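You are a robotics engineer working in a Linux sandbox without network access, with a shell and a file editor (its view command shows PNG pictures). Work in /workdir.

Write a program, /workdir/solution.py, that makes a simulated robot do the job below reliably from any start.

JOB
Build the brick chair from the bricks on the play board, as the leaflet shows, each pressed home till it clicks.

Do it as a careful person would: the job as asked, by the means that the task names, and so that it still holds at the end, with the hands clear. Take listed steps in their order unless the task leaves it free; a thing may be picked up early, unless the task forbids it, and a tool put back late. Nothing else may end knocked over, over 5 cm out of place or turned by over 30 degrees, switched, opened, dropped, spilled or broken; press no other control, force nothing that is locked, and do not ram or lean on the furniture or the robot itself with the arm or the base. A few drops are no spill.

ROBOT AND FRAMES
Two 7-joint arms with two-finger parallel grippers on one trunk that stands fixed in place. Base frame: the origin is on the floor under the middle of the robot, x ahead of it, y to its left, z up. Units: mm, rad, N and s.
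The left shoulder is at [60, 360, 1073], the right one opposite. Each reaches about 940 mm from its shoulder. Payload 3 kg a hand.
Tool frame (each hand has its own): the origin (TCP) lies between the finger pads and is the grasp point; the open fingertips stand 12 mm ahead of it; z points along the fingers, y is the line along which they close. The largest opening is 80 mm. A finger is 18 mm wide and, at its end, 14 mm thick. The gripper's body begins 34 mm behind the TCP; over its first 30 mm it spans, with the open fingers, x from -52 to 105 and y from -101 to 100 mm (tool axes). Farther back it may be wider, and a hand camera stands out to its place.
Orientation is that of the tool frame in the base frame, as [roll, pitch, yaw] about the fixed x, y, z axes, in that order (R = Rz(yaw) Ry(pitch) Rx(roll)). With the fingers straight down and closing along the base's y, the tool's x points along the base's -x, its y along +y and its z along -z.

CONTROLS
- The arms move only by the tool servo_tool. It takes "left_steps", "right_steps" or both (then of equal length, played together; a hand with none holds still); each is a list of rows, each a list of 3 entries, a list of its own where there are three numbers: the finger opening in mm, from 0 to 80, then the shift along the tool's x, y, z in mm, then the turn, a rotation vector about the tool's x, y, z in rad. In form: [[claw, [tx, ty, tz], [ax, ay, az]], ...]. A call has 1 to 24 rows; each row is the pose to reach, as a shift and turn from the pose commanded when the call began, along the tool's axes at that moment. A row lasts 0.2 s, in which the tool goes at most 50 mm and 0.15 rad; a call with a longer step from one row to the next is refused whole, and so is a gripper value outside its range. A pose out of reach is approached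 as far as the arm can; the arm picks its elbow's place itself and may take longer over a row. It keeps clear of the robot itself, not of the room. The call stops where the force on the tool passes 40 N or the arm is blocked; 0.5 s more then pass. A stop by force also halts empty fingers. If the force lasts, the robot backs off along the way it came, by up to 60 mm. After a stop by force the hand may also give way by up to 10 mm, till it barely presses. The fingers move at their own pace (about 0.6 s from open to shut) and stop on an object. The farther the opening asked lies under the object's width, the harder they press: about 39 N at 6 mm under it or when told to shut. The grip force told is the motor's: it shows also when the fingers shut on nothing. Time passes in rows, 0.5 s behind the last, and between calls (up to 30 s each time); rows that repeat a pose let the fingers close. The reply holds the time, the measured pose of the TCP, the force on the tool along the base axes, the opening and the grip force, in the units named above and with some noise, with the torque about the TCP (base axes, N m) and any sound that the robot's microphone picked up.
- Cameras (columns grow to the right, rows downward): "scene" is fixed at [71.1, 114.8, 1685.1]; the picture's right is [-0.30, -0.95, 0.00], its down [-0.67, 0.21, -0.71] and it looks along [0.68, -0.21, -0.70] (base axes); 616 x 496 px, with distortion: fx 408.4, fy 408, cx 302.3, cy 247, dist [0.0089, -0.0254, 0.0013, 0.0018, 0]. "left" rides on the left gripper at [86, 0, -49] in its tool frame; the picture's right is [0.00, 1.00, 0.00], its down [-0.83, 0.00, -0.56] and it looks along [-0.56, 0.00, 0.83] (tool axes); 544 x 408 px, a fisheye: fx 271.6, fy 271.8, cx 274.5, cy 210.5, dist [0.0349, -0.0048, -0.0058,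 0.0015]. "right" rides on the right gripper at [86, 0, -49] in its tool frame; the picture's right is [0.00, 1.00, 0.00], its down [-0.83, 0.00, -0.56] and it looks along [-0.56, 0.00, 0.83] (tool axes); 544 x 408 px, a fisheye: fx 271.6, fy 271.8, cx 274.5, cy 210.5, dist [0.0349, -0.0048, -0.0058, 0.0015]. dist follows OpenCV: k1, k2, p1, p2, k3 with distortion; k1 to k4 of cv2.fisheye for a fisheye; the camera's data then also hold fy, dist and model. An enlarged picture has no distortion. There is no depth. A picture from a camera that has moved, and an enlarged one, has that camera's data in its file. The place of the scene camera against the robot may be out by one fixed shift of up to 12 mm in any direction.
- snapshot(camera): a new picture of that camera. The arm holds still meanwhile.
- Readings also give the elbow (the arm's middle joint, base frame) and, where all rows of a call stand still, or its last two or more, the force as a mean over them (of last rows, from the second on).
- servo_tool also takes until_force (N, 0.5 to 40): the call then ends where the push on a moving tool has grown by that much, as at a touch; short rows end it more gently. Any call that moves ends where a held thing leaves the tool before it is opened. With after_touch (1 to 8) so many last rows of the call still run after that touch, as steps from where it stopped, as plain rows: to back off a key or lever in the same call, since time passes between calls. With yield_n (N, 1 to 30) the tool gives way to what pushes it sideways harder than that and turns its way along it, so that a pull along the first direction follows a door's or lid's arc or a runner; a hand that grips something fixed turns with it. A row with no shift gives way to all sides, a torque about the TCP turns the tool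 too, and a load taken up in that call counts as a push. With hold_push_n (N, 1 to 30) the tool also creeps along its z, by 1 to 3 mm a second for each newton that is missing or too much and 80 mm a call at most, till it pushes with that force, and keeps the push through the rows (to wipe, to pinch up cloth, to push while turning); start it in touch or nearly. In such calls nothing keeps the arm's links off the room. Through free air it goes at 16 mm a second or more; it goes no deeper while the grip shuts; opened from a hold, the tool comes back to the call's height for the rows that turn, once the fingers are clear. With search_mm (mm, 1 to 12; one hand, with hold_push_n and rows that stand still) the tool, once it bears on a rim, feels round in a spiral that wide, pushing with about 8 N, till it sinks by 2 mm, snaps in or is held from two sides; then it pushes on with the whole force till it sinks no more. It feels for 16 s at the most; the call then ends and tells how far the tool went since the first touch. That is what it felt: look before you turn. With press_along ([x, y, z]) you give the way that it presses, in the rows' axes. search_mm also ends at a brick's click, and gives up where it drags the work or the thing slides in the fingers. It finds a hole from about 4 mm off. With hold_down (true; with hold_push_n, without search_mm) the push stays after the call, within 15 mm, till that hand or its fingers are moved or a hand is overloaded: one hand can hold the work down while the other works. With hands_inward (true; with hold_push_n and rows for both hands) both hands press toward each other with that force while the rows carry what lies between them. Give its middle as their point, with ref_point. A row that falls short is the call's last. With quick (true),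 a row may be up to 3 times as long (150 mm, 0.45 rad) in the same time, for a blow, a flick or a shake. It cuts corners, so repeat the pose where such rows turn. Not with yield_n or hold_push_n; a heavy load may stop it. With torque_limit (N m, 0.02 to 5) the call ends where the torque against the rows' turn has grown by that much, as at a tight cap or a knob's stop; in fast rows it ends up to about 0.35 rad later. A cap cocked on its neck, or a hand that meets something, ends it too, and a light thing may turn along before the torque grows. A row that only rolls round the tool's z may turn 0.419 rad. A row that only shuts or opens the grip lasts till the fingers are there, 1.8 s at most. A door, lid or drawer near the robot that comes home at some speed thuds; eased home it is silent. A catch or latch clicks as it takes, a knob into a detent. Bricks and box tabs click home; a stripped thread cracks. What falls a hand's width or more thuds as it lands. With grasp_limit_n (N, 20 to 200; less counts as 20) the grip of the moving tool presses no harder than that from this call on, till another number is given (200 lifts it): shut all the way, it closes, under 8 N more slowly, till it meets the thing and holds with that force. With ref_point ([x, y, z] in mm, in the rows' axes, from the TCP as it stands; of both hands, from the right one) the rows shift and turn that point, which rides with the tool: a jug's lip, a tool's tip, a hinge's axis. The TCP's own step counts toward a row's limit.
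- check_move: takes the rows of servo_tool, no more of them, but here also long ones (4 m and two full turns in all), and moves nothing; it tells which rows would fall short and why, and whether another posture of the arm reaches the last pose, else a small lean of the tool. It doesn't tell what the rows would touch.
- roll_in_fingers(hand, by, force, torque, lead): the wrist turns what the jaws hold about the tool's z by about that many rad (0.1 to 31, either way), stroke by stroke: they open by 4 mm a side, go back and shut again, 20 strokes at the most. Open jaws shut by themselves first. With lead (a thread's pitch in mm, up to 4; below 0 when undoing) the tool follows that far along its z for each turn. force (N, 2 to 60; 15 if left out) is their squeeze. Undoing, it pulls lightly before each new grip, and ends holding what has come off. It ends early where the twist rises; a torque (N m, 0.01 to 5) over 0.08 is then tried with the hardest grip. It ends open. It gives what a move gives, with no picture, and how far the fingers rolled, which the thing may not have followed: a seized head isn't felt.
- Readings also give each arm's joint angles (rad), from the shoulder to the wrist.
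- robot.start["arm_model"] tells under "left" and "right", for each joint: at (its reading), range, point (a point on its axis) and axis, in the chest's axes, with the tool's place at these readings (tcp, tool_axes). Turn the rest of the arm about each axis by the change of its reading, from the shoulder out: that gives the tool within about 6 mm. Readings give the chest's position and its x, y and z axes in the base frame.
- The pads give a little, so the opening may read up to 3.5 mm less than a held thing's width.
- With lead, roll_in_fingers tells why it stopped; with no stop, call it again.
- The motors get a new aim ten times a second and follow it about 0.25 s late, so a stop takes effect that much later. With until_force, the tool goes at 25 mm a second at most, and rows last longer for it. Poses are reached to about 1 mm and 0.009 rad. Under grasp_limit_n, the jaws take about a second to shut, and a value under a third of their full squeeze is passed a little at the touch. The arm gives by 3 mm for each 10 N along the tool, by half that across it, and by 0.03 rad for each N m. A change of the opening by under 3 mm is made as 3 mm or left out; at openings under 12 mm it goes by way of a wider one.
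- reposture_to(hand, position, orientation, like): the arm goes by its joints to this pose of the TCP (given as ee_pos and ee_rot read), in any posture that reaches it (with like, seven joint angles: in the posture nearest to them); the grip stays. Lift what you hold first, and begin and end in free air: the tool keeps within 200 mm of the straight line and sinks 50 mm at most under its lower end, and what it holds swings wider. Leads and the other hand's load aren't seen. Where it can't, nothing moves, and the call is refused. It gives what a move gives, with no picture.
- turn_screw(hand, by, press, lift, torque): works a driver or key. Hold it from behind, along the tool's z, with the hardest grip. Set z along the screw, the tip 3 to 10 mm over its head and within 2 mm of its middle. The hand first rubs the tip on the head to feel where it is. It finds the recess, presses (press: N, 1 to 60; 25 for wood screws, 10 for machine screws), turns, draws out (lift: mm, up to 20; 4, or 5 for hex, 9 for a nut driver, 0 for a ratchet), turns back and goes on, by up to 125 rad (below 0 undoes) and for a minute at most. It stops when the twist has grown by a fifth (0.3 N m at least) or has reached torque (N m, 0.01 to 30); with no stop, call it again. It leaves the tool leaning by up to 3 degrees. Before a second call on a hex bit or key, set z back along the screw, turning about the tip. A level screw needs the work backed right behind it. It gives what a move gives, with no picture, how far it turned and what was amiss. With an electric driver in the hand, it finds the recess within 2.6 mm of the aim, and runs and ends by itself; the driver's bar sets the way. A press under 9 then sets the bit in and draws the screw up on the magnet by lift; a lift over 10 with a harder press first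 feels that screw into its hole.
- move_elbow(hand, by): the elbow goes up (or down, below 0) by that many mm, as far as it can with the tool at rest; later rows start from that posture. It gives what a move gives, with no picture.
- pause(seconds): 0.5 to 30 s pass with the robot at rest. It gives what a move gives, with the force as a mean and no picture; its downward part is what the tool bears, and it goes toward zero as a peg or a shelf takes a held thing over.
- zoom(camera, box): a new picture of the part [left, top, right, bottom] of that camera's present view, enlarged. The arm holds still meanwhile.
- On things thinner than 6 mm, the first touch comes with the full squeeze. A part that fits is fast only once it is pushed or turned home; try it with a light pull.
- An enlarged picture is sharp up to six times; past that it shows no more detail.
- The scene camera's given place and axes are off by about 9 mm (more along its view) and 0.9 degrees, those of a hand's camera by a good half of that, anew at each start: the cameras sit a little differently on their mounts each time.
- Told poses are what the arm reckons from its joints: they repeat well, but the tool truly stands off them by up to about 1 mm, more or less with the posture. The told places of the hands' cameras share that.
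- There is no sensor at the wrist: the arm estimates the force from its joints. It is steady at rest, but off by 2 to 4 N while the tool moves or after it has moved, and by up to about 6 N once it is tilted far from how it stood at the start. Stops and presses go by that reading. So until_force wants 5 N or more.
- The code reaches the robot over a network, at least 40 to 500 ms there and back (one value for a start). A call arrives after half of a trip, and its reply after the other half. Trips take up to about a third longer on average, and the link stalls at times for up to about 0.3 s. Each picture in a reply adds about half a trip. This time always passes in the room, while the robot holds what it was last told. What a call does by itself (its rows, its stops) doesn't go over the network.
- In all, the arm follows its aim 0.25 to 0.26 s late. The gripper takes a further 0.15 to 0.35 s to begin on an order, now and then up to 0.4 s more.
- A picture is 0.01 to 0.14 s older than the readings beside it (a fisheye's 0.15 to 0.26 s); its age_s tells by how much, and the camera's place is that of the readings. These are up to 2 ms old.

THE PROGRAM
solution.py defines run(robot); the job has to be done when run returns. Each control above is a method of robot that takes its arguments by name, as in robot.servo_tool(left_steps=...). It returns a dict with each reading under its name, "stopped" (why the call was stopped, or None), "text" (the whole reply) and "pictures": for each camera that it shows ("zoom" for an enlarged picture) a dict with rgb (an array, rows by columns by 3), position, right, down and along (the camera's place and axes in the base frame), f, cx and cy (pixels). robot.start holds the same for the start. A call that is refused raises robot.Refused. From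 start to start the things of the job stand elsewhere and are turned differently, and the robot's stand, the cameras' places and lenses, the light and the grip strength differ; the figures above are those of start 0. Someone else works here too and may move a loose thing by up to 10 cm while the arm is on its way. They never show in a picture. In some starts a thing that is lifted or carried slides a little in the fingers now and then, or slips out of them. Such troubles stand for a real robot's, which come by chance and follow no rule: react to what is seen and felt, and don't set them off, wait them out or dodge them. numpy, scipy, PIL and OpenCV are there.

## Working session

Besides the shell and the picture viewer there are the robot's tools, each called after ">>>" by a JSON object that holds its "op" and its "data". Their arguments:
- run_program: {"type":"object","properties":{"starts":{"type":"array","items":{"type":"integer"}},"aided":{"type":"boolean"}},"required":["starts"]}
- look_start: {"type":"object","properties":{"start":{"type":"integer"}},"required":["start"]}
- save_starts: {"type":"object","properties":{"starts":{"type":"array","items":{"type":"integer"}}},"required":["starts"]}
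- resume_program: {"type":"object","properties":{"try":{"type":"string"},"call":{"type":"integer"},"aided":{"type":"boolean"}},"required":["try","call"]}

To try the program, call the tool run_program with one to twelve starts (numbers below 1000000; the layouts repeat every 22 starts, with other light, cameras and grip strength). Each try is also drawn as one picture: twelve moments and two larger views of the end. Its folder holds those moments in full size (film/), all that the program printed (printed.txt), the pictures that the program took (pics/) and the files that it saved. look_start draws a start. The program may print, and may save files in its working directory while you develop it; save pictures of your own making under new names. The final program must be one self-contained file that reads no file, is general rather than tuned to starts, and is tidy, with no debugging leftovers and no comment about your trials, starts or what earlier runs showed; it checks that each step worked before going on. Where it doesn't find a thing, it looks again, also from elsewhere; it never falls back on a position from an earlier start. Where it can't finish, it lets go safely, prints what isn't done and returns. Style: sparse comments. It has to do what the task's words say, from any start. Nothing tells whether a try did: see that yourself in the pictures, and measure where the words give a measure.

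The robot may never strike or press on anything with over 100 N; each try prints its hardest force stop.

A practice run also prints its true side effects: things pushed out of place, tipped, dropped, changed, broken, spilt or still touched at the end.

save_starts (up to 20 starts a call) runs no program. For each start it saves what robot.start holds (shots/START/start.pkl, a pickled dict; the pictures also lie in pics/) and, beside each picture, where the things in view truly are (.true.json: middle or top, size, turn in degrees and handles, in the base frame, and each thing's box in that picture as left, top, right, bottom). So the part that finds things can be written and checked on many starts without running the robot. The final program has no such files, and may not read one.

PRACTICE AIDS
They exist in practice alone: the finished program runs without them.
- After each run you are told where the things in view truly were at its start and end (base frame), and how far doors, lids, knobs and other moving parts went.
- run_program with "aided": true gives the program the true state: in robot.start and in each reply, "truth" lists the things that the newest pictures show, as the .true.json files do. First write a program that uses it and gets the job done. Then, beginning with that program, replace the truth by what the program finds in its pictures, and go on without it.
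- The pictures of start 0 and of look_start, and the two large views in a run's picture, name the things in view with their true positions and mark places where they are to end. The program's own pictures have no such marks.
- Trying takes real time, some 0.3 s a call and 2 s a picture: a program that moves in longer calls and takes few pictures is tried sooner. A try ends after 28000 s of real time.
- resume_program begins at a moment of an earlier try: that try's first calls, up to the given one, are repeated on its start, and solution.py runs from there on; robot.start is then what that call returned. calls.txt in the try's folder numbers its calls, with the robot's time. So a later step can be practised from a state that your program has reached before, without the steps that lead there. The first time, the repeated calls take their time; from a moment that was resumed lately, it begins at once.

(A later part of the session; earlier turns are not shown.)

>>> {"op": "run_program", "data": {"starts": [1,3,5,6,7,8,13,15,16,18,19,21], "aided": true}}

```text
start 1: the program ran to its end; ended at 186 s after 186 calls; force stops 0; side effects: none; picture: runs/014_start1/film.png
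truly, at the start (base frame, mm): green base plate middle [491.0, 61.0, 794.0], turned -92.0 degrees; brown two-by-two brick middle [599.0, 82.0, 801.0], turned 147.0 degrees; brown two-by-two brick middle [552.0, -34.0, 801.0], turned -134.0 degrees; brown two-by-two brick middle [645.0, -9.0, 801.0], turned -150.0 degrees; brown two-by-two brick middle [671.0, 87.0, 801.0], turned 74.0 degrees; yellow two-by-eight brick middle [547.0, -191.0, 801.0], turned 86.0 degrees; yellow two-by-eight brick middle [529.0, 162.0, 801.0], turned 1.0 degrees; red two-by-six building plate middle [625.0, 241.0, 794.0], turned 89.0 degrees; red two-by-six building plate middle [684.0, 185.0, 794.0], turned 90.0 degrees; yellow two-by-two brick middle [393.0, -121.0, 796.0], turned -84.0 degrees; yellow two-by-two brick middle [410.0, 283.0, 797.0], turned 20.0 degrees; orange two-by-six building plate middle [678.0, 338.0, 785.0], turned 0.0 degrees; yellow two-by-two brick middle [774.0, 155.0, 797.0], turned -103.0 degrees; yellow two-by-two brick middle [629.0, -157.0, 801.0], turned -168.0 degrees; orange two-by-six brick middle [550.0, 300.0, 801.0], turned 75.0 degrees; storage box left latch middle [769.0, -236.0, 926.0], turned to -0.0 degrees (shut 0.0, open 120.0)
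truly, at the end (base frame, mm): green base plate middle [491.0, 61.0, 794.0], turned -92.0 degrees; brown two-by-two brick middle [599.0, 82.0, 801.0], turned 147.0 degrees; brown two-by-two brick middle [552.0, -34.0, 801.0], turned -134.0 degrees; brown two-by-two brick middle [608.0, 15.0, 801.0], turned 180.0 degrees; brown two-by-two brick middle [671.0, 87.0, 801.0], turned 74.0 degrees; yellow two-by-eight brick middle [547.0, -191.0, 801.0], turned 86.0 degrees; yellow two-by-eight brick middle [529.0, 162.0, 801.0], turned 1.0 degrees; red two-by-six building plate middle [625.0, 241.0, 794.0], turned 89.0 degrees; red two-by-six building plate middle [684.0, 185.0, 794.0], turned 90.0 degrees; yellow two-by-two brick middle [393.0, -121.0, 796.0], turned -84.0 degrees; yellow two-by-two brick middle [410.0, 283.0, 797.0], turned 20.0 degrees; orange two-by-six building plate middle [678.0, 338.0, 785.0], turned 0.0 degrees; yellow two-by-two brick middle [774.0, 155.0, 797.0], turned -103.0 degrees; yellow two-by-two brick middle [629.0, -157.0, 801.0], turned -168.0 degrees; orange two-by-six brick middle [550.0, 300.0, 801.0], turned 75.0 degrees
truly, parts that move: storage box left latch turns from 0 (shut) to 120 (open) degrees: -0 at the start, -0 to -0 on the way, -0 at the end
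Trying again: the chair is not where it was seen
Trying again: the chair is not where it was seen
Trying again: the chair is not where it was seen
Trying again: the chair is not where it was seen
Trying again: the chair is not where it was seen
Trying again: the chair is not where it was seen
Trying again: the chair is not where it was seen
Not done, as the chair is not where it was seen. Still to go on: brown 2x2 brick, brown 2x2 brick, brown 2x2 brick, brown 2x2 brick, yellow 2x8 brick, yellow 2x8 brick, red 2x6 plate, red 2x6 plate, yellow 2x2 brick, yellow 2x2 brick, orange 2x6 plate, yellow 2x2 brick, yellow 2x2 brick, orange 2x6 brick

start 3: the program ran to its end; ended at 1145 s after 781 calls; force stops 0; side effects: none; picture: runs/014_start3/film.png
truly, at the start (base frame, mm): green base plate middle [632.0, -197.0, 794.0], turned -56.0 degrees; brown two-by-two brick middle [424.0, -68.0, 801.0], turned 51.0 degrees; brown two-by-two brick middle [774.0, -221.0, 801.0], turned -92.0 degrees; brown two-by-two brick middle [445.0, -3.0, 797.0], turned -61.0 degrees; brown two-by-two brick middle [730.0, -344.0, 801.0], turned 143.0 degrees; yellow two-by-eight brick middle [880.0, -289.0, 801.0], turned 125.0 degrees; yellow two-by-eight brick middle [789.0, 68.0, 798.0], turned -69.0 degrees; red two-by-six building plate middle [721.0, -70.0, 794.0], turned -111.0 degrees; red two-by-six building plate middle [896.0, -120.0, 794.0], turned -77.0 degrees; yellow two-by-two brick middle [725.0, -254.0, 801.0], turned -154.0 degrees; yellow two-by-two brick middle [578.0, -82.0, 801.0], turned -66.0 degrees; orange two-by-six building plate middle [522.0, -129.0, 794.0], turned -39.0 degrees; yellow two-by-two brick middle [786.0, -145.0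, 801.0], turned -1.0 degrees; yellow two-by-two brick middle [783.0, -361.0, 801.0], turned -139.0 degrees; orange two-by-six brick middle [632.0, 3.0, 801.0], turned -17.0 degrees; tennis ball middle [709.0, 235.0, 813.0], turned -57.0 degrees
truly, at the end (base frame, mm): green base plate middle [657.0, -203.0, 794.0], turned -65.0 degrees; brown two-by-two brick middle [715.0, -212.0, 807.0], turned 115.0 degrees; brown two-by-two brick middle [628.0, -253.0, 807.0], turned -65.0 degrees; brown two-by-two brick middle [687.0, -154.0, 807.0], turned -65.0 degrees; brown two-by-two brick middle [600.0, -195.0, 807.0], turned -155.0 degrees; yellow two-by-eight brick middle [671.0, -232.0, 826.0], turned 25.0 degrees; yellow two-by-eight brick middle [644.0, -174.0, 826.0], turned -155.0 degrees; red two-by-six building plate middle [658.0, -203.0, 839.0], turned -65.0 degrees; red two-by-six building plate middle [701.0, -183.0, 839.0], turned -65.0 degrees; yellow two-by-two brick middle [601.0, -195.0, 871.0], turned 25.0 degrees; yellow two-by-two brick middle [628.0, -253.0, 871.0], turned 25.0 degrees; orange two-by-six building plate middle [614.0, -224.0, 858.0], turned 115.0 degrees; yellow two-by-two brick middle [600.0, -195.0, 845.0], turned 25.0 degrees; yellow two-by-two brick middle [628.0, -253.0, 846.0], turned -155.0 degrees; orange two-by-six brick middle [614.0, -224.0, 890.0], turned -65.0 degrees; charging stand middle [530.0, 460.0, 826.0], turned -45.0 degrees
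truly, parts that move: storage box left latch turns from 0 (shut) to 120 (open) degrees: -0 at the start, -0 to -0 on the way, -0 at the end; scale tare button slides from 0 (shut) to 2 (open) mm: -0 at the start, -0 to -0 on the way, -0 at the end
Trying again: the right hand finds no free way
Trying again: the right hand finds no free way
Trying again: the right hand finds no free way
Trying again: the yellow 2x2 brick lies less handy than it seemed
Trying again: the right hand finds no free way
The chair is built.

start 5: the program ran to its end; ended at 796 s after 595 calls; force stops 0; side effects: none; picture: runs/014_start5/film.png
truly, at the start (base frame, mm): green base plate middle [662.0, -172.0, 794.0], turned -51.0 degrees; brown two-by-two brick middle [729.0, -283.0, 801.0], turned 24.0 degrees; brown two-by-two brick middle [840.0, -286.0, 801.0], turned -115.0 degrees; brown two-by-two brick middle [446.0, -80.0, 797.0], turned 7.0 degrees; brown two-by-two brick middle [780.0, 52.0, 801.0], turned 59.0 degrees; yellow two-by-eight brick middle [921.0, -237.0, 801.0], turned -43.0 degrees; yellow two-by-eight brick middle [714.0, -35.0, 801.0], turned 134.0 degrees; red two-by-six building plate middle [799.0, -5.0, 794.0], turned -133.0 degrees; red two-by-six building plate middle [614.0, 175.0, 791.0], turned -144.0 degrees; yellow two-by-two brick middle [829.0, -168.0, 801.0], turned 69.0 degrees; yellow two-by-two brick middle [687.0, 161.0, 801.0], turned 140.0 degrees; orange two-by-six building plate middle [533.0, 81.0, 793.0], turned 68.0 degrees; yellow two-by-two brick middle [699.0, -334.0, 796.0], turned 154.0 degrees; yellow two-by-two brick middle [794.0, -219.0, 801.0], turned -7.0 degrees; orange two-by-six brick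 middle [611.0, -58.0, 801.0], turned -120.0 degrees; tennis ball middle [746.0, 236.0, 813.0], turned -25.0 degrees
truly, at the end (base frame, mm): green base plate middle [675.0, -168.0, 794.0], turned -50.0 degrees; brown two-by-two brick middle [658.0, -223.0, 807.0], turned 40.0 degrees; brown two-by-two brick middle [617.0, -174.0, 807.0], turned -140.0 degrees; brown two-by-two brick middle [732.0, -162.0, 807.0], turned -50.0 degrees; brown two-by-two brick middle [691.0, -112.0, 807.0], turned 40.0 degrees; yellow two-by-eight brick middle [654.0, -143.0, 826.0], turned -140.0 degrees; yellow two-by-eight brick middle [695.0, -192.0, 826.0], turned 40.0 degrees; red two-by-six building plate middle [711.0, -137.0, 839.0], turned -50.0 degrees; red two-by-six building plate middle [675.0, -168.0, 839.0], turned -50.0 degrees; yellow two-by-two brick middle [658.0, -223.0, 871.0], turned -50.0 degrees; yellow two-by-two brick middle [617.0, -174.0, 871.0], turned 130.0 degrees; orange two-by-six building plate middle [638.0, -198.0, 858.0], turned 130.0 degrees; yellow two-by-two brick middle [658.0, -223.0, 846.0], turned 130.0 degrees; yellow two-by-two brick middle [617.0, -174.0, 846.0], turned 40.0 degrees; orange two-by-six brick middle [638.0, -198.0, 891.0], turned -50.0 degrees; charging stand middle [530.0, 460.0, 826.0], turned -45.0 degrees
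truly, parts that move: scale tare button slides from 0 (shut) to 2 (open) mm: -0 at the start, -0 to -0 on the way, -0 at the end; storage box left latch turns from 0 (shut) to 120 (open) degrees: -0 at the start, -0 to -0 on the way, -0 at the end
The chair is built.

start 6: the program ran to its end; ended at 764 s after 632 calls; force stops 0; side effects: none; picture: runs/014_start6/film.png
truly, at the start (base frame, mm): green base plate middle [636.0, -104.0, 794.0], turned -49.0 degrees; brown two-by-two brick middle [515.0, -76.0, 801.0], turned -88.0 degrees; brown two-by-two brick middle [684.0, -171.0, 801.0], turned 136.0 degrees; brown two-by-two brick middle [614.0, -10.0, 801.0], turned 21.0 degrees; brown two-by-two brick middle [805.0, -250.0, 801.0], turned 163.0 degrees; yellow two-by-eight brick middle [887.0, -173.0, 801.0], turned -110.0 degrees; yellow two-by-eight brick middle [897.0, -47.0, 801.0], turned 34.0 degrees; red two-by-six building plate middle [561.0, 132.0, 794.0], turned 175.0 degrees; red two-by-six building plate middle [684.0, 78.0, 794.0], turned 73.0 degrees; yellow two-by-two brick middle [767.0, -300.0, 801.0], turned 157.0 degrees; yellow two-by-two brick middle [782.0, 147.0, 798.0], turned 24.0 degrees; orange two-by-six building plate middle [448.0, 4.0, 794.0], turned 0.0 degrees; yellow two-by-two brick middle [714.0, -24.0, 801.0], turned -64.0 degrees; yellow two-by-two brick middle [774.0, -123.0, 801.0], turned 148.0 degrees; orange two-by-six brick middle [525.0, 46.0, 801.0], turned -50.0 degrees; play board middle [707.0, -41.0, 784.0], turned -49.0 degrees
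truly, at the end (base frame, mm): green base plate middle [647.0, -105.0, 794.0], turned -49.0 degrees; brown two-by-two brick middle [590.0, -112.0, 807.0], turned -139.0 degrees; brown two-by-two brick middle [631.0, -160.0, 807.0], turned 41.0 degrees; brown two-by-two brick middle [704.0, -98.0, 807.0], turned -49.0 degrees; brown two-by-two brick middle [662.0, -49.0, 807.0], turned 131.0 degrees; yellow two-by-eight brick middle [626.0, -80.0, 826.0], turned -139.0 degrees; yellow two-by-eight brick middle [668.0, -129.0, 826.0], turned 41.0 degrees; red two-by-six building plate middle [683.0, -73.0, 839.0], turned 131.0 degrees; red two-by-six building plate middle [647.0, -105.0, 839.0], turned 131.0 degrees; yellow two-by-two brick middle [631.0, -160.0, 846.0], turned 131.0 degrees; yellow two-by-two brick middle [789.0, 150.0, 797.0], turned 31.0 degrees; orange two-by-six building plate middle [610.0, -136.0, 858.0], turned -49.0 degrees; yellow two-by-two brick middle [590.0, -112.0, 845.0], turned -49.0 degrees; yellow two-by-two brick middle [803.0, -172.0, 801.0], turned 140.0 degrees; orange two-by-six brick middle [527.0, 46.0, 801.0], turned -51.0 degrees; charging stand middle [530.0, 531.0, 826.0], turned -45.0 degrees
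truly, parts that move: storage box left latch turns from 0 (shut) to 120 (open) degrees: -0 at the start, -0 to -0 on the way, -0 at the end; scale tare button slides from 0 (shut) to 2 (open) mm: -0 at the start, -0 to -0 on the way, -0 at the end
Trying again: no yellow 2x8 brick is to be seen
Trying again: there is no free spot for the yellow 2x2 brick
Trying again: there is no free spot for the yellow 2x2 brick
Trying again: there is no free spot for the yellow 2x2 brick
Trying again: there is no free spot for the yellow 2x2 brick
Trying again: there is no free spot for the yellow 2x2 brick
Trying again: there is no free spot for the yellow 2x2 brick
Trying again: there is no free spot for the yellow 2x2 brick
Not done, as there is no free spot for the yellow 2x2 brick. Still to go on: yellow 2x2 brick, yellow 2x2 brick, orange 2x6 brick

start 7: the program ran to its end; ended at 289 s after 252 calls; force stops 0; side effects: none; picture: runs/014_start7/film.png
truly, at the start (base frame, mm): green base plate middle [631.0, -83.0, 794.0], turned -43.0 degrees; brown two-by-two brick middle [575.0, -14.0, 801.0], turned -45.0 degrees; brown two-by-two brick middle [717.0, -241.0, 801.0], turned 58.0 degrees; brown two-by-two brick middle [562.0, 191.0, 801.0], turned 47.0 degrees; brown two-by-two brick middle [770.0, 169.0, 796.0], turned 49.0 degrees; yellow two-by-eight brick middle [841.0, -97.0, 801.0], turned 136.0 degrees; yellow two-by-eight brick middle [715.0, 35.0, 801.0], turned -104.0 degrees; red two-by-six building plate middle [671.0, 166.0, 794.0], turned -161.0 degrees; red two-by-six building plate middle [868.0, 2.0, 794.0], turned -95.0 degrees; yellow two-by-two brick middle [715.0, -134.0, 801.0], turned -130.0 degrees; yellow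 two-by-two brick middle [412.0, 26.0, 801.0], turned 29.0 degrees; orange two-by-six building plate middle [497.0, -68.0, 793.0], turned 137.0 degrees; yellow two-by-two brick middle [813.0, -195.0, 801.0], turned -27.0 degrees; yellow two-by-two brick middle [655.0, -187.0, 801.0], turned -71.0 degrees; orange two-by-six brick middle [544.0, 71.0, 801.0], turned -12.0 degrees; tennis ball middle [706.0, 362.0, 813.0], turned -57.0 degrees
truly, at the end (base frame, mm): green base plate middle [635.0, -82.0, 794.0], turned -43.0 degrees; brown two-by-two brick middle [579.0, -95.0, 807.0], turned -133.0 degrees; brown two-by-two brick middle [626.0, -138.0, 807.0], turned 47.0 degrees; brown two-by-two brick middle [691.0, -68.0, 807.0], turned -43.0 degrees; brown two-by-two brick middle [770.0, 169.0, 796.0], turned 49.0 degrees; yellow two-by-eight brick middle [841.0, -97.0, 801.0], turned 136.0 degrees; yellow two-by-eight brick middle [712.0, 25.0, 801.0], turned -60.0 degrees; red two-by-six building plate middle [671.0, 166.0, 794.0], turned -161.0 degrees; red two-by-six building plate middle [868.0, 2.0, 794.0], turned -95.0 degrees; yellow two-by-two brick middle [715.0, -134.0, 801.0], turned -130.0 degrees; yellow two-by-two brick middle [412.0, 26.0, 801.0], turned 29.0 degrees; orange two-by-six building plate middle [497.0, -68.0, 793.0], turned 137.0 degrees; yellow two-by-two brick middle [813.0, -195.0, 801.0], turned -27.0 degrees; yellow two-by-two brick middle [655.0, -187.0, 801.0], turned -71.0 degrees; orange two-by-six brick middle [544.0, 71.0, 801.0], turned -12.0 degrees; charging stand middle [495.0, 566.0, 826.0], turned -45.0 degrees
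Trying again: the brown 2x2 brick lies less handy than it seemed
Trying again: the right hand finds no free way
Trying again: the right hand finds no free way
Trying again: the brown 2x2 brick cannot be moved
Trying again: the brown 2x2 brick cannot be moved
Trying again: the right hand finds no free way
Trying again: the right hand finds no free way
Not done, as the brown 2x2 brick cannot be moved. Still to go on: brown 2x2 brick, yellow 2x8 brick, yellow 2x8 brick, red 2x6 plate, red 2x6 plate, yellow 2x2 brick, yellow 2x2 brick, orange 2x6 plate, yellow 2x2 brick, yellow 2x2 brick, orange 2x6 brick

start 8: the program ran to its end; ended at 750 s after 595 calls; force stops 0; side effects: none; picture: runs/014_start8/film.png
truly, at the start (base frame, mm): green base plate middle [617.0, -128.0, 794.0], turned -48.0 degrees; brown two-by-two brick middle [530.0, 55.0, 801.0], turned -151.0 degrees; brown two-by-two brick middle [697.0, -197.0, 801.0], turned 134.0 degrees; brown two-by-two brick middle [519.0, -106.0, 801.0], turned 155.0 degrees; brown two-by-two brick middle [605.0, -1.0, 801.0], turned 111.0 degrees; yellow two-by-eight brick middle [841.0, -205.0, 801.0], turned 152.0 degrees; yellow two-by-eight brick middle [741.0, -14.0, 801.0], turned 5.0 degrees; red two-by-six building plate middle [616.0, 214.0, 794.0], turned -15.0 degrees; red two-by-six building plate middle [672.0, 94.0, 794.0], turned 133.0 degrees; yellow two-by-two brick middle [781.0, -291.0, 801.0], turned 145.0 degrees; yellow two-by-two brick middle [643.0, -232.0, 801.0], turned -31.0 degrees; orange two-by-six building plate middle [491.0, -14.0, 794.0], turned 96.0 degrees; yellow two-by-two brick middle [696.0, -315.0, 801.0], turned 91.0 degrees; yellow two-by-two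 brick middle [752.0, -224.0, 801.0], turned 75.0 degrees; orange two-by-six brick middle [375.0, 2.0, 797.0], turned 47.0 degrees; play board middle [687.0, -63.0, 784.0], turned -48.0 degrees
truly, at the end (base frame, mm): green base plate middle [619.0, -130.0, 794.0], turned -48.0 degrees; brown two-by-two brick middle [634.0, -74.0, 807.0], turned -138.0 degrees; brown two-by-two brick middle [562.0, -138.0, 807.0], turned 132.0 degrees; brown two-by-two brick middle [605.0, -186.0, 807.0], turned 42.0 degrees; brown two-by-two brick middle [676.0, -122.0, 807.0], turned 42.0 degrees; yellow two-by-eight brick middle [598.0, -106.0, 826.0], turned -138.0 degrees; yellow two-by-eight brick middle [641.0, -154.0, 826.0], turned 42.0 degrees; red two-by-six building plate middle [655.0, -98.0, 839.0], turned -48.0 degrees; red two-by-six building plate middle [619.0, -130.0, 839.0], turned 132.0 degrees; yellow two-by-two brick middle [562.0, -138.0, 846.0], turned 132.0 degrees; yellow two-by-two brick middle [562.0, -138.0, 871.0], turned -138.0 degrees; orange two-by-six building plate middle [584.0, -162.0, 858.0], turned 132.0 degrees; yellow two-by-two brick middle [605.0, -186.0, 846.0], turned 42.0 degrees; yellow two-by-two brick middle [605.0, -186.0, 871.0], turned -48.0 degrees; orange two-by-six brick middle [584.0, -162.0, 890.0], turned 132.0 degrees; charging stand middle [495.0, 495.0, 826.0], turned -45.0 degrees
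truly, parts that move: storage box left latch turns from 0 (shut) to 120 (open) degrees: -0 at the start, -0 to -0 on the way, -0 at the end
The chair is built.

start 13: the program ran to its end; ended at 102 s after 74 calls; force stops 0; side effects: none; picture: runs/014_start13/film.png
truly, at the start (base frame, mm): green base plate middle [624.0, -148.0, 794.0], turned 133.0 degrees; brown two-by-two brick middle [714.0, 174.0, 801.0], turned -154.0 degrees; brown two-by-two brick middle [824.0, -163.0, 801.0], turned 9.0 degrees; brown two-by-two brick middle [655.0, 288.0, 792.0], turned -76.0 degrees; brown two-by-two brick middle [865.0, -202.0, 801.0], turned 156.0 degrees; yellow two-by-eight brick middle [794.0, -293.0, 801.0], turned 41.0 degrees; yellow two-by-eight brick middle [622.0, 105.0, 801.0], turned -46.0 degrees; red two-by-six building plate middle [448.0, -21.0, 790.0], turned 128.0 degrees; red two-by-six building plate middle [755.0, 83.0, 794.0], turned 131.0 degrees; yellow two-by-two brick middle [683.0, -255.0, 792.0], turned 148.0 degrees; yellow two-by-two brick middle [692.0, -31.0, 801.0], turned -150.0 degrees; orange two-by-six building plate middle [579.0, -68.0, 794.0], turned 48.0 degrees; yellow two-by-two brick middle [751.0, -226.0, 801.0], turned -66.0 degrees; yellow two-by-two brick middle [802.0, 113.0, 801.0], turned 161.0 degrees; orange two-by-six brick middle [480.0, 59.0, 801.0], turned -52.0 degrees; tennis ball middle [747.0, 338.0, 813.0], turned -44.0 degrees
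truly, at the end (base frame, mm): green base plate middle [624.0, -148.0, 794.0], turned 133.0 degrees; brown two-by-two brick middle [714.0, 174.0, 801.0], turned -154.0 degrees; brown two-by-two brick middle [824.0, -163.0, 801.0], turned 9.0 degrees; brown two-by-two brick middle [655.0, 288.0, 792.0], turned -76.0 degrees; brown two-by-two brick middle [865.0, -202.0, 801.0], turned 156.0 degrees; yellow two-by-eight brick middle [794.0, -293.0, 801.0], turned 41.0 degrees; yellow two-by-eight brick middle [622.0, 105.0, 801.0], turned -46.0 degrees; red two-by-six building plate middle [448.0, -21.0, 790.0], turned 128.0 degrees; red two-by-six building plate middle [755.0, 83.0, 794.0], turned 131.0 degrees; yellow two-by-two brick middle [683.0, -255.0, 792.0], turned 148.0 degrees; yellow two-by-two brick middle [692.0, -31.0, 801.0], turned -150.0 degrees; orange two-by-six building plate middle [579.0, -68.0, 794.0], turned 48.0 degrees; yellow two-by-two brick middle [751.0, -226.0, 801.0], turned -66.0 degrees; yellow two-by-two brick middle [802.0, 113.0, 801.0], turned 161.0 degrees; orange two-by-six brick middle [480.0, 59.0, 801.0], turned -52.0 degrees; charging stand middle [530.0, 531.0, 826.0], turned -45.0 degrees
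Trying again: the green base plate cannot be moved
Trying again: the green base plate cannot be moved
Trying again: the green base plate cannot be moved
Trying again: the green base plate cannot be moved
Trying again: the green base plate cannot be moved
Trying again: the green base plate cannot be moved
Trying again: the green base plate cannot be moved
Not done, as the green base plate cannot be moved. Still to go on: brown 2x2 brick, brown 2x2 brick, brown 2x2 brick, brown 2x2 brick, yellow 2x8 brick, yellow 2x8 brick, red 2x6 plate, red 2x6 plate, yellow 2x2 brick, yellow 2x2 brick, orange 2x6 plate, yellow 2x2 brick, yellow 2x2 brick, orange 2x6 brick

start 15: the program ran to its end; ended at 2320 s after 1364 calls; force stops 0; side effects: none; picture: runs/014_start15/film.png
truly, at the start (base frame, mm): green base plate middle [641.0, 77.0, 794.0], turned -92.0 degrees; brown two-by-two brick middle [636.0, 352.0, 801.0], turned 131.0 degrees; brown two-by-two brick middle [816.0, 215.0, 801.0], turned 74.0 degrees; brown two-by-two brick middle [522.0, 286.0, 797.0], turned -135.0 degrees; brown two-by-two brick middle [815.0, -41.0, 801.0], turned 25.0 degrees; yellow two-by-eight brick middle [864.0, 22.0, 801.0], turned 133.0 degrees; yellow two-by-eight brick middle [713.0, 170.0, 801.0], turned 133.0 degrees; red two-by-six building plate middle [466.0, 147.0, 794.0], turned -73.0 degrees; red two-by-six building plate middle [775.0, 314.0, 791.0], turned 136.0 degrees; yellow two-by-two brick middle [697.0, -122.0, 797.0], turned 104.0 degrees; yellow two-by-two brick middle [628.0, 253.0, 801.0], turned -25.0 degrees; orange two-by-six building plate middle [687.0, -48.0, 794.0], turned -136.0 degrees; yellow two-by-two brick middle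 [884.0, 87.0, 801.0], turned -118.0 degrees; yellow two-by-two brick middle [757.0, -92.0, 801.0], turned -144.0 degrees; orange two-by-six brick middle [533.0, 187.0, 801.0], turned -46.0 degrees; play board middle [721.0, 113.0, 784.0], turned -45.0 degrees
truly, at the end (base frame, mm): green base plate middle [672.0, 55.0, 794.0], turned -98.0 degrees; brown two-by-two brick middle [715.0, 16.0, 807.0], turned 82.0 degrees; brown two-by-two brick middle [724.0, 80.0, 807.0], turned -8.0 degrees; brown two-by-two brick middle [629.0, 94.0, 807.0], turned 171.0 degrees; brown two-by-two brick middle [620.0, 31.0, 807.0], turned 81.0 degrees; yellow two-by-eight brick middle [667.0, 24.0, 826.0], turned 172.0 degrees; yellow two-by-eight brick middle [677.0, 87.0, 826.0], turned 172.0 degrees; red two-by-six building plate middle [672.0, 55.0, 839.0], turned -98.0 degrees; red two-by-six building plate middle [624.0, 62.0, 839.0], turned 82.0 degrees; yellow two-by-two brick middle [724.0, 80.0, 871.0], turned 82.0 degrees; yellow two-by-two brick middle [724.0, 80.0, 846.0], turned 82.0 degrees; orange two-by-six building plate middle [719.0, 48.0, 858.0], turned -98.0 degrees; yellow two-by-two brick middle [715.0, 16.0, 871.0], turned 172.0 degrees; yellow two-by-two brick middle [715.0, 16.0, 845.0], turned 172.0 degrees; orange two-by-six brick middle [719.0, 48.0, 890.0], turned -98.0 degrees
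Trying again: the left hand finds no free way
Trying again: the left hand finds no free way
Trying again: the red 2x6 plate lies less handy than it seemed
Trying again: the left hand finds no free way
Trying again: the left hand finds no free way
Trying again: the left hand finds no free way
Trying again: the yellow 2x2 brick lies less handy than it seemed
The chair is built.

start 16: the program ran to its end; ended at 1494 s after 924 calls; force stops 1, the hardest at 43 N; side effects: none; picture: runs/014_start16/film.png
truly, at the start (base frame, mm): green base plate middle [655.0, -21.0, 794.0], turned -44.0 degrees; brown two-by-two brick middle [742.0, 250.0, 801.0], turned 113.0 degrees; brown two-by-two brick middle [813.0, -174.0, 801.0], turned -91.0 degrees; brown two-by-two brick middle [648.0, 93.0, 801.0], turned -86.0 degrees; brown two-by-two brick middle [748.0, -231.0, 798.0], turned 15.0 degrees; yellow two-by-eight brick middle [865.0, -40.0, 801.0], turned 134.0 degrees; yellow two-by-eight brick middle [712.0, 105.0, 801.0], turned 134.0 degrees; red two-by-six building plate middle [652.0, 231.0, 794.0], turned 111.0 degrees; red two-by-six building plate middle [817.0, 179.0, 794.0], turned 174.0 degrees; yellow two-by-two brick middle [889.0, -154.0, 798.0], turned -16.0 degrees; yellow two-by-two brick middle [448.0, 149.0, 797.0], turned -2.0 degrees; orange two-by-six building plate middle [468.0, 66.0, 794.0], turned 16.0 degrees; yellow two-by-two brick middle [640.0, 342.0, 797.0], turned 46.0 degrees; yellow two-by-two brick middle [831.0, -111.0, 801.0], turned 27.0 degrees; orange two-by-six brick middle [532.0, 119.0, 801.0], turned -45.0 degrees; tennis ball middle [717.0, 380.0, 813.0], turned -25.0 degrees
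truly, at the end (base frame, mm): green base plate middle [579.0, 61.0, 794.0], turned -33.0 degrees; brown two-by-two brick middle [580.0, 3.0, 807.0], turned 147.0 degrees; brown two-by-two brick middle [632.0, 84.0, 807.0], turned -123.0 degrees; brown two-by-two brick middle [526.0, 38.0, 807.0], turned -33.0 degrees; brown two-by-two brick middle [578.0, 119.0, 807.0], turned 57.0 degrees; yellow two-by-eight brick middle [552.0, 78.0, 826.0], turned 57.0 degrees; yellow two-by-eight brick middle [606.0, 44.0, 826.0], turned 57.0 degrees; red two-by-six building plate middle [579.0, 61.0, 839.0], turned 147.0 degrees; red two-by-six building plate middle [605.0, 101.0, 839.0], turned 147.0 degrees; yellow two-by-two brick middle [526.0, 38.0, 871.0], turned -32.0 degrees; yellow two-by-two brick middle [526.0, 38.0, 846.0], turned -33.0 degrees; orange two-by-six building plate middle [553.0, 21.0, 858.0], turned 147.0 degrees; yellow two-by-two brick middle [580.0, 4.0, 871.0], turned -33.0 degrees; yellow two-by-two brick middle [580.0, 3.0, 846.0], turned 57.0 degrees; orange two-by-six brick middle [513.0, 136.0, 801.0], turned -34.0 degrees; charging stand middle [530.0, 601.0, 826.0], turned -45.0 degrees
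truly, parts that move: storage box left latch turns from 0 (shut) to 120 (open) degrees: -0 at the start, -0 to -0 on the way, -0 at the end; scale tare button slides from 0 (shut) to 2 (open) mm: -0 at the start, -0 to -0 on the way, -0 at the end
Trying again: the yellow 2x8 brick is not where it was seen
Trying again: the right hand finds no free way
Trying again: the yellow 2x2 brick is no longer between the fingers
Trying again: the chair is not where it was seen
Trying again: the chair is not to be seen
Trying again: the chair is not to be seen
Trying again: the chair is not to be seen
Trying again: the chair is not to be seen
Not done, as the chair is not to be seen. Still to go on: yellow 2x2 brick, orange 2x6 brick

start 18: the program ran to its end; ended at 1167 s after 953 calls; force stops 0; side effects: none; picture: runs/014_start18/film.png
truly, at the start (base frame, mm): green base plate middle [664.0, 74.0, 794.0], turned 142.0 degrees; brown two-by-two brick middle [422.0, 182.0, 801.0], turned -52.0 degrees; brown two-by-two brick middle [774.0, -32.0, 801.0], turned -83.0 degrees; brown two-by-two brick middle [767.0, 200.0, 801.0], turned 75.0 degrees; brown two-by-two brick middle [846.0, -49.0, 801.0], turned -16.0 degrees; yellow two-by-eight brick middle [900.0, 133.0, 801.0], turned -116.0 degrees; yellow two-by-eight brick middle [696.0, 179.0, 801.0], turned 136.0 degrees; red two-by-six building plate middle [619.0, 326.0, 794.0], turned 35.0 degrees; red two-by-six building plate middle [726.0, 292.0, 794.0], turned -131.0 degrees; yellow two-by-two brick middle [653.0, -59.0, 801.0], turned 166.0 degrees; yellow two-by-two brick middle [579.0, 235.0, 801.0], turned -149.0 degrees; orange two-by-six building plate middle [471.0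, 116.0, 794.0], turned 72.0 degrees; yellow two-by-two brick middle [877.0, 9.0, 801.0], turned -10.0 degrees; yellow two-by-two brick middle [787.0, -105.0, 801.0], turned -131.0 degrees; orange two-by-six brick middle [516.0, 189.0, 801.0], turned -44.0 degrees; tennis ball middle [730.0, 430.0, 813.0], turned -57.0 degrees
truly, at the end (base frame, mm): green base plate middle [691.0, 71.0, 794.0], turned 144.0 degrees; brown two-by-two brick middle [745.0, 91.0, 807.0], turned -126.0 degrees; brown two-by-two brick middle [637.0, 51.0, 807.0], turned -126.0 degrees; brown two-by-two brick middle [688.0, 14.0, 807.0], turned 54.0 degrees; brown two-by-two brick middle [693.0, 129.0, 807.0], turned -36.0 degrees; yellow two-by-eight brick middle [665.0, 90.0, 826.0], turned -126.0 degrees; yellow two-by-eight brick middle [717.0, 52.0, 826.0], turned 54.0 degrees; red two-by-six building plate middle [719.0, 110.0, 839.0], turned -36.0 degrees; red two-by-six building plate middle [691.0, 71.0, 839.0], turned -36.0 degrees; yellow two-by-two brick middle [637.0, 51.0, 846.0], turned 144.0 degrees; yellow two-by-two brick middle [689.0, 13.0, 846.0], turned 144.0 degrees; orange two-by-six building plate middle [663.0, 32.0, 858.0], turned 144.0 degrees; yellow two-by-two brick middle [883.0, 49.0, 801.0], turned -12.0 degrees; yellow two-by-two brick middle [689.0, 13.0, 871.0], turned -126.0 degrees; orange two-by-six brick middle [519.0, 189.0, 801.0], turned -44.0 degrees
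truly, parts that move: storage box left latch turns from 0 (shut) to 120 (open) degrees: -0 at the start, -0 to -0 on the way, -0 at the end
Trying again: the yellow 2x8 brick is no longer between the fingers
Trying again: the yellow 2x8 brick is no longer between the fingers
Trying again: the left hand finds no free way
Trying again: the fingers did not get round the yellow 2x2 brick
Trying again: the left hand finds no free way
Trying again: the fingers did not get round the yellow 2x2 brick
Trying again: the yellow 2x2 brick cannot be moved
Trying again: the left hand finds no free way
Trying again: the fingers did not get round the yellow 2x2 brick
Not done, as the left hand finds no free way. Still to go on: yellow 2x2 brick, orange 2x6 brick

start 19: the program ran to its end; ended at 954 s after 737 calls; force stops 1, the hardest at 40 N; side effects: none; picture: runs/014_start19/film.png
truly, at the start (base frame, mm): green base plate middle [907.0, -63.0, 794.0], turned 164.0 degrees; brown two-by-two brick middle [623.0, -54.0, 801.0], turned -148.0 degrees; brown two-by-two brick middle [810.0, 96.0, 801.0], turned 17.0 degrees; brown two-by-two brick middle [627.0, 190.0, 792.0], turned -43.0 degrees; brown two-by-two brick middle [815.0, -234.0, 801.0], turned -108.0 degrees; yellow two-by-eight brick middle [867.0, -323.0, 798.0], turned -152.0 degrees; yellow two-by-eight brick middle [749.0, -7.0, 801.0], turned 133.0 degrees; red two-by-six building plate middle [651.0, 89.0, 794.0], turned 136.0 degrees; red two-by-six building plate middle [742.0, 85.0, 794.0], turned 129.0 degrees; yellow two-by-two brick middle [627.0, 32.0, 801.0], turned -53.0 degrees; yellow two-by-two brick middle [682.0, -76.0, 801.0], turned 149.0 degrees; orange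 two-by-six building plate middle [528.0, -29.0, 794.0], turned -45.0 degrees; yellow two-by-two brick middle [740.0, 161.0, 801.0], turned -142.0 degrees; yellow two-by-two brick middle [735.0, -245.0, 801.0], turned -34.0 degrees; orange two-by-six brick middle [641.0, -166.0, 801.0], turned 144.0 degrees; charging stand middle [566.0, 495.0, 826.0], turned -45.0 degrees
truly, at the end (base frame, mm): green base plate middle [773.0, -144.0, 794.0], turned 153.0 degrees; brown two-by-two brick middle [723.0, -172.0, 807.0], turned -117.0 degrees; brown two-by-two brick middle [767.0, -87.0, 807.0], turned 62.0 degrees; brown two-by-two brick middle [824.0, -116.0, 807.0], turned -27.0 degrees; brown two-by-two brick middle [780.0, -201.0, 807.0], turned -117.0 degrees; yellow two-by-eight brick middle [745.0, -129.0, 826.0], turned -117.0 degrees; yellow two-by-eight brick middle [802.0, -159.0, 826.0], turned -117.0 degrees; red two-by-six building plate middle [773.0, -144.0, 839.0], turned -27.0 degrees; red two-by-six building plate middle [796.0, -101.0, 839.0], turned 153.0 degrees; yellow two-by-two brick middle [723.0, -172.0, 846.0], turned -27.0 degrees; yellow two-by-two brick middle [780.0, -201.0, 871.0], turned -117.0 degrees; orange two-by-six building plate middle [751.0, -186.0, 858.0], turned -27.0 degrees; yellow two-by-two brick middle [723.0, -172.0, 871.0], turned 63.0 degrees; yellow two-by-two brick middle [780.0, -201.0, 846.0], turned -27.0 degrees; orange two-by-six brick middle [751.0, -186.0, 890.0], turned 153.0 degrees; charging stand middle [566.0, 495.0, 826.0], turned -45.0 degrees
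truly, parts that move: scale tare button slides from 0 (shut) to 2 (open) mm: -0 at the start, -0 to -0 on the way, -0 at the end
Trying again: the fingers did not get round the orange 2x6 plate
The chair is built.

start 21: the program ran to its end; ended at 850 s after 644 calls; force stops 0; side effects: none; picture: runs/014_start21/film.png
truly, at the start (base frame, mm): green base plate middle [655.0, -167.0, 794.0], turned -45.0 degrees; brown two-by-two brick middle [785.0, 102.0, 797.0], turned -95.0 degrees; brown two-by-two brick middle [689.0, -333.0, 796.0], turned 130.0 degrees; brown two-by-two brick middle [815.0, 35.0, 801.0], turned 10.0 degrees; brown two-by-two brick middle [776.0, -363.0, 801.0], turned 32.0 degrees; yellow two-by-eight brick middle [874.0, -100.0, 801.0], turned 31.0 degrees; yellow two-by-eight brick middle [713.0, -43.0, 801.0], turned 133.0 degrees; red two-by-six building plate middle [597.0, 124.0, 794.0], turned -135.0 degrees; red two-by-six building plate middle [675.0, 88.0, 794.0], turned 26.0 degrees; yellow two-by-two brick middle [837.0, -325.0, 801.0], turned -40.0 degrees; yellow two-by-two brick middle [784.0, -29.0, 801.0], turned 141.0 degrees; orange two-by-six building plate middle [455.0, -90.0, 792.0], turned 97.0 degrees; yellow two-by-two brick middle [623.0, -62.0, 801.0], turned -16.0 degrees; yellow two-by-two brick middle [671.0, -271.0, 801.0], turned -31.0 degrees; orange two-by-six brick middle [534.0, -25.0, 801.0], turned -46.0 degrees; scale tare button middle [332.0, 579.0, 819.0], slid to -0.0 (shut 0.0, open 2.0)
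truly, at the end (base frame, mm): green base plate middle [662.0, -162.0, 794.0], turned -45.0 degrees; brown two-by-two brick middle [674.0, -105.0, 807.0], turned -135.0 degrees; brown two-by-two brick middle [605.0, -173.0, 807.0], turned 134.0 degrees; brown two-by-two brick middle [719.0, -151.0, 807.0], turned 45.0 degrees; brown two-by-two brick middle [650.0, -218.0, 807.0], turned 45.0 degrees; yellow two-by-eight brick middle [640.0, -139.0, 826.0], turned -135.0 degrees; yellow two-by-eight brick middle [684.0, -185.0, 826.0], turned 45.0 degrees; red two-by-six building plate middle [696.0, -128.0, 839.0], turned -45.0 degrees; red two-by-six building plate middle [662.0, -162.0, 839.0], turned 135.0 degrees; yellow two-by-two brick middle [605.0, -173.0, 846.0], turned -45.0 degrees; yellow two-by-two brick middle [650.0, -218.0, 871.0], turned 44.0 degrees; orange two-by-six building plate middle [628.0, -196.0, 858.0], turned 134.0 degrees; yellow two-by-two brick middle [605.0, -173.0, 871.0], turned 45.0 degrees; yellow two-by-two brick middle [650.0, -218.0, 846.0], turned -46.0 degrees; orange two-by-six brick middle [628.0, -196.0, 890.0], turned -45.0 degrees; scale middle [354.0, 679.0, 809.0], turned -45.0 degrees
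truly, parts that move: scale tare button slides from 0 (shut) to 2 (open) mm: -0 at the start, -0 to -0 on the way, -0 at the end
Trying again: the left hand finds no free way
Trying again: the right hand finds no free way
Trying again: the right hand finds no free way
The chair is built.
```

```bash
cd /workdir/runs; grep -h '^END' 014*/log.txt | tr '\n' ';'; echo; echo S1; grep -A7 '> mount' 014_start1/log.txt | grep fit | cut -c1-150 | head -4; echo S16; awk '/no longer between/{f=1} f' 014_start16/log.txt | grep -v 'check\|AIM' | cut -c1-170 | awk '/^ +#/{next} 1' | head -42; grep -B4 'no longer' 014_start16/log.txt 014_start18/log.txt -h | cut -c1-200
```

```text
END built 1 cpu 27 wall 278;END built 1 cpu 24 wall 175;END built 15 cpu 133 wall 2987;END built 13 cpu 442 wall 2273;END built 13 cpu 83 wall 1575;END built 15 cpu 70 wall 1230;END built 15 cpu 80 wall 1092;END built 15 cpu 124 wall 1481;END built 15 cpu 62 wall 1067;END built 12 cpu 79 wall 1062;END built 4 cpu 65 wall 473;END built 15 cpu 65 wall 1031;
S1
   fit #88 measure_held brown 2x2 brick+0 w4 s=0.75 [541.94  90.8  824.35] y-91.7 t[0.2  0.38] d[-0.07  0.11  0.05]
   fit #90 locate green base plate+0 w10 s=0.51 [492.39  58.86 789.56] y178.2 t[ 0.18 -0.16] d[-0.04 -1.77  0.11]
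   fit #90 locate green base plate+0 w24 s=0.51 [492.39  58.86 789.56] y178.2 t[ 0.18 -0.16] d[-0.04 -1.77  0.11]
   fit #100 measure_held brown 2x2 brick+0 w4 s=0.75 [543.55  92.1  823.53] y-91.4 t[ 0.07 -0.2 ] d[-0.02 -0.03 -0.01]
S16
!! Trying again: the yellow 2x2 brick is no longer between the fingers
> search [built 13, cpu 54]
   fit #594 locate green base plate+12 w10 s=0.70 [662.88 -27.69 790.27] y45.6 t[0.31 0.09] d[0.08 2.41 0.38]
   fit #595 identify yellow 2x8 brick+0 w56 s=0.42 [ 775.63 -219.62  788.84] y59.8 t[-0.03 -0.08] d[-22.84 -41.08  -0.91]
   fit #595 identify yellow 2x2 brick+0 w15 s=0.83 [ 800.03 -178.08  788.42] y59.9 t[0.07 0.04] d[ 1.56  0.46 -1.33]
> pick [built 13, cpu 56] G(yellow 2x2 brick [ 800.03 -178.08  788.42] y59.9 t[0.07 0.04] right cost 1 open 46 direct True lean [-0.04  0.07] spare 42) 
   fit #599 locate yellow 2x2 brick+0 w10 s=0.90 [ 798.79 -175.99  789.51] y59.8 t[0.08 0.15] d[-1.23  2.09  1.09]
   fit #606 measure_held yellow 2x2 brick+0 w4 s=0.82 [ 798.35 -174.47  830.19] y59.9 t[0.15 0.15] d[-0.02  0.42  0.13]
> mount [built 13, cpu 57]
   fit #610 measure_held yellow 2x2 brick+0 w4 s=0.77 [605.96 -39.72 890.21] y45.7 t[ 0.37 -0.4 ] d[-0.17 -0.2   0.18]
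   fit #612 locate green base plate+12 w10 s=0.73 [663.23 -25.43 789.66] y45.6 t[0.24 0.19] d[ 0.35  2.26 -0.61]
> press_home [built 13, cpu 58] [607.56 -36.85 878.81] y-134.5 t[-0.22  0.17]
PRESS 13 4.0 25
   fit #643 measure_held yellow 2x2 brick+0 w4 s=0.80 [606.97 -37.44 872.89] y45.8 t[-1.13 -0.89] d[-0.51 -0.53 -3.63]
   fit #645 locate green base plate+12 w10 s=0.35 [665.34 -24.88 799.67] y45.7 t[-2.29 -1.  ] d[ 2.11  0.55 10.01]
   fit #645 locate green base plate+12 w24 s=0.35 [665.34 -24.89 799.69] y45.7 t[-2.3  -0.99] d[ 2.1   0.54 10.02]
!! Trying again: the chair is not where it was seen
> search [built 13, cpu 61]
   fit #651 locate green base plate+12 w10 s=0.09 [669.91 -50.6  790.54] y44.8 t[ 2.52 -0.14] d[  6.67 -25.17   0.87]
   fit #651 locate green base plate+12 w24 s=0.08 [667.35 -48.48 790.9 ] y44.3 t[2.12 0.21] d[  4.12 -23.06   1.24]
> find_chair [built 13, cpu 64] 
   fit #652 find_chair green base plate+12 w55 s=0.14 [721.31  29.11 821.81] y-48.1 t[-4.57 -2.94] d[ 6.31 64.77 34.06]
   fit #657 locate green base plate+12 w10 s=0.02 [655.9  -36.77 788.74] y45.9 t[0.87 0.42] d[ -7.34 -11.35  -0.92]
   fit #657 locate green base plate+12 w24 s=0.04 [662.03 -41.93 786.39] y46.1 t[2.56 1.58] d[ -1.21 -16.5   -3.27]
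> find_chair [built 13, cpu 70] 
   fit #658 find_chair green base plate+12 w55 s=0.11 [ 861.56 -158.89  805.26] y-4.8 t[0.36 0.15] d[ 14.74 -10.35  17.51]
   fit #663 locate green base plate+12 w10 s=0.02 [660.67 -35.87 788.86] y45.9 t[0.06 1.03] d[ -2.56 -10.44  -0.81]
   fit #663 locate green base plate+12 w24 s=0.05 [643.77 -22.72 785.32] y46.2 t[2.34 4.65] d[-19.47   2.71  -4.35]
> find_chair [built 13, cpu 78] 
   fit #664 find_chair green base plate+12 w55 s=0.12 [734.5  102.89 812.69] y178.8 t[0.6  1.05] d[23.04  0.89 24.94]
   fit #669 locate green base plate+12 w10 s=0.05 [643.7  -22.46 783.93] y45.5 t[-0.29  1.86] d[-19.53   2.96  -5.73]
   fit #669 locate green base plate+12 w24 s=0.04 [643.5  -16.44 779.34] y46.7 t[1.47 0.5 ] d[-19.74   8.99 -10.33]
> find_chair [built 13, cpu 87] 
   fit #670 find_chair green base plate+12 w55 s=0.10 [584.73  84.61 819.51] y100.1 t[-0.95 -0.49] d[41.57  4.11 31.76]
   fit #675 locate green base plate+12 w10 s=0.02 [659.33 -24.94 785.8 ] y46.3 t[0.21 0.21] d[-3.9   0.49 -3.87]
   fit #675 locate green base plate+12 w24 s=0.01 [690.61 -22.15 804.5 ] y48.5 t[ 0.6  -0.23] d[27.37  3.28 14.84]
> find_chair [built 13, cpu 94] 
   fit #676 find_chair green base plate+12 w55 s=0.09 [706.84 216.93 813.13] y100.9 t[-1.28  1.73] d[37.42  3.88 25.38]
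   fit #681 locate green base plate+12 w10 s=0.02 [659.82 -15.99 787.76] y45.6 t[ 0.3  -2.03] d[-3.41  9.44 -1.91]
   fit #681 locate green base plate+12 w24 s=0.02 [681.55   2.31 792.45] y54.2 t[0.63 0.2 ] d[18.32 27.73  2.79]
> find_chair [built 13, cpu 101] 
   fit #682 find_chair green base plate+12 w55 s=0.09 [804.57  89.24 811.68] y102.8 t[0.24 0.61] d[33.7   3.81 23.93]
    #584 r servo t771.3 [ 799.3 -176.5  837.8] F[-0.5  0.2  1.3] g45.1 rows 2 err [-0.31 -0.1   0.03] 3    
    #585 r servo t773.7 [ 799.5 -176.7  807.4] F[-0.7  0.3  0.2] g45.1 rows 8 err [-0.11 -0.3  -0.37] 3 tw 0.02 j7 -1.03 {'until_force': 9}   
    #586 r servo t775.6 [ 799.5 -176.6  807.5] F[ 1.3 -0.4  0.6] g30.9 rows 1 err [-0.11 -0.2  -0.27] 3    
    #587 r servo t777.1 [ 799.2 -176.1  847.6] F[ 0.6  0.  -1. ] g17.2 rows 4 err [-0.3  0.5  0.1] 2   stopped in row 4 (right hand): the held thing left the tool; the commanded pose is now the measur
!! Trying again: the yellow 2x2 brick is no longer between the fingers
--
    #475 l servo t622.5 [868.6  96.7 842.4] F[-1.  -0.2  1.1] g55.9 rows 7 err [-0.   -0.1   0.38] 3 tw -0.65 j7 -1.38    
    #476 l servo t624.6 [868.4  96.1 813.7] F[-1.6  0.   2.4] g55.7 rows 8 err [-0.2  -0.7   1.68] 3 tw -0.65 j7 -1.39 {'until_force': 9}   
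    #477 l servo t626.0 [868.8  96.4 813.1] F[0.8 0.4 1.3] g32.1 rows 1 err [ 0.2  -0.4   1.08] 6    
    #478 l servo t627.3 [869.1  96.7 853.2] F[ 0.2 -1.1 -0.1] g0.0 rows 4 err [0.3 0.3 0.1] 3   stopped in row 4 (left hand): the held thing left the tool; the commanded pose is now the measured one 
!! Trying again: the yellow 2x8 brick is no longer between the fingers
--
    #492 l servo t642.3 [877.8 144.  840. ] F[-1.3  0.7 -0.9] g50.0 rows 2 err [-0.59 -0.43  0.34] 5    
    #493 l servo t644.4 [877.8 144.5 811.6] F[-1.   0.6  4.3] g50.0 rows 8 err [-0.59  0.07  1.94] 4 tw -0.69 j7 -1.34 {'until_force': 9}   
    #494 l servo t646.1 [878.  144.6 810.8] F[-0.3 -1.2  2. ] g32.5 rows 1 err [-0.39  0.17  1.14] 6    
    #495 l servo t647.5 [878.1 144.4 851.5] F[-1.6 -0.6 -1. ] g0.0 rows 4 err [ 0.1 -0.2  0.7] 4   stopped in row 4 (left hand): the held thing left the tool; the commanded pose is now the measured on
!! Trying again: the yellow 2x8 brick is no longer between the fingers
```

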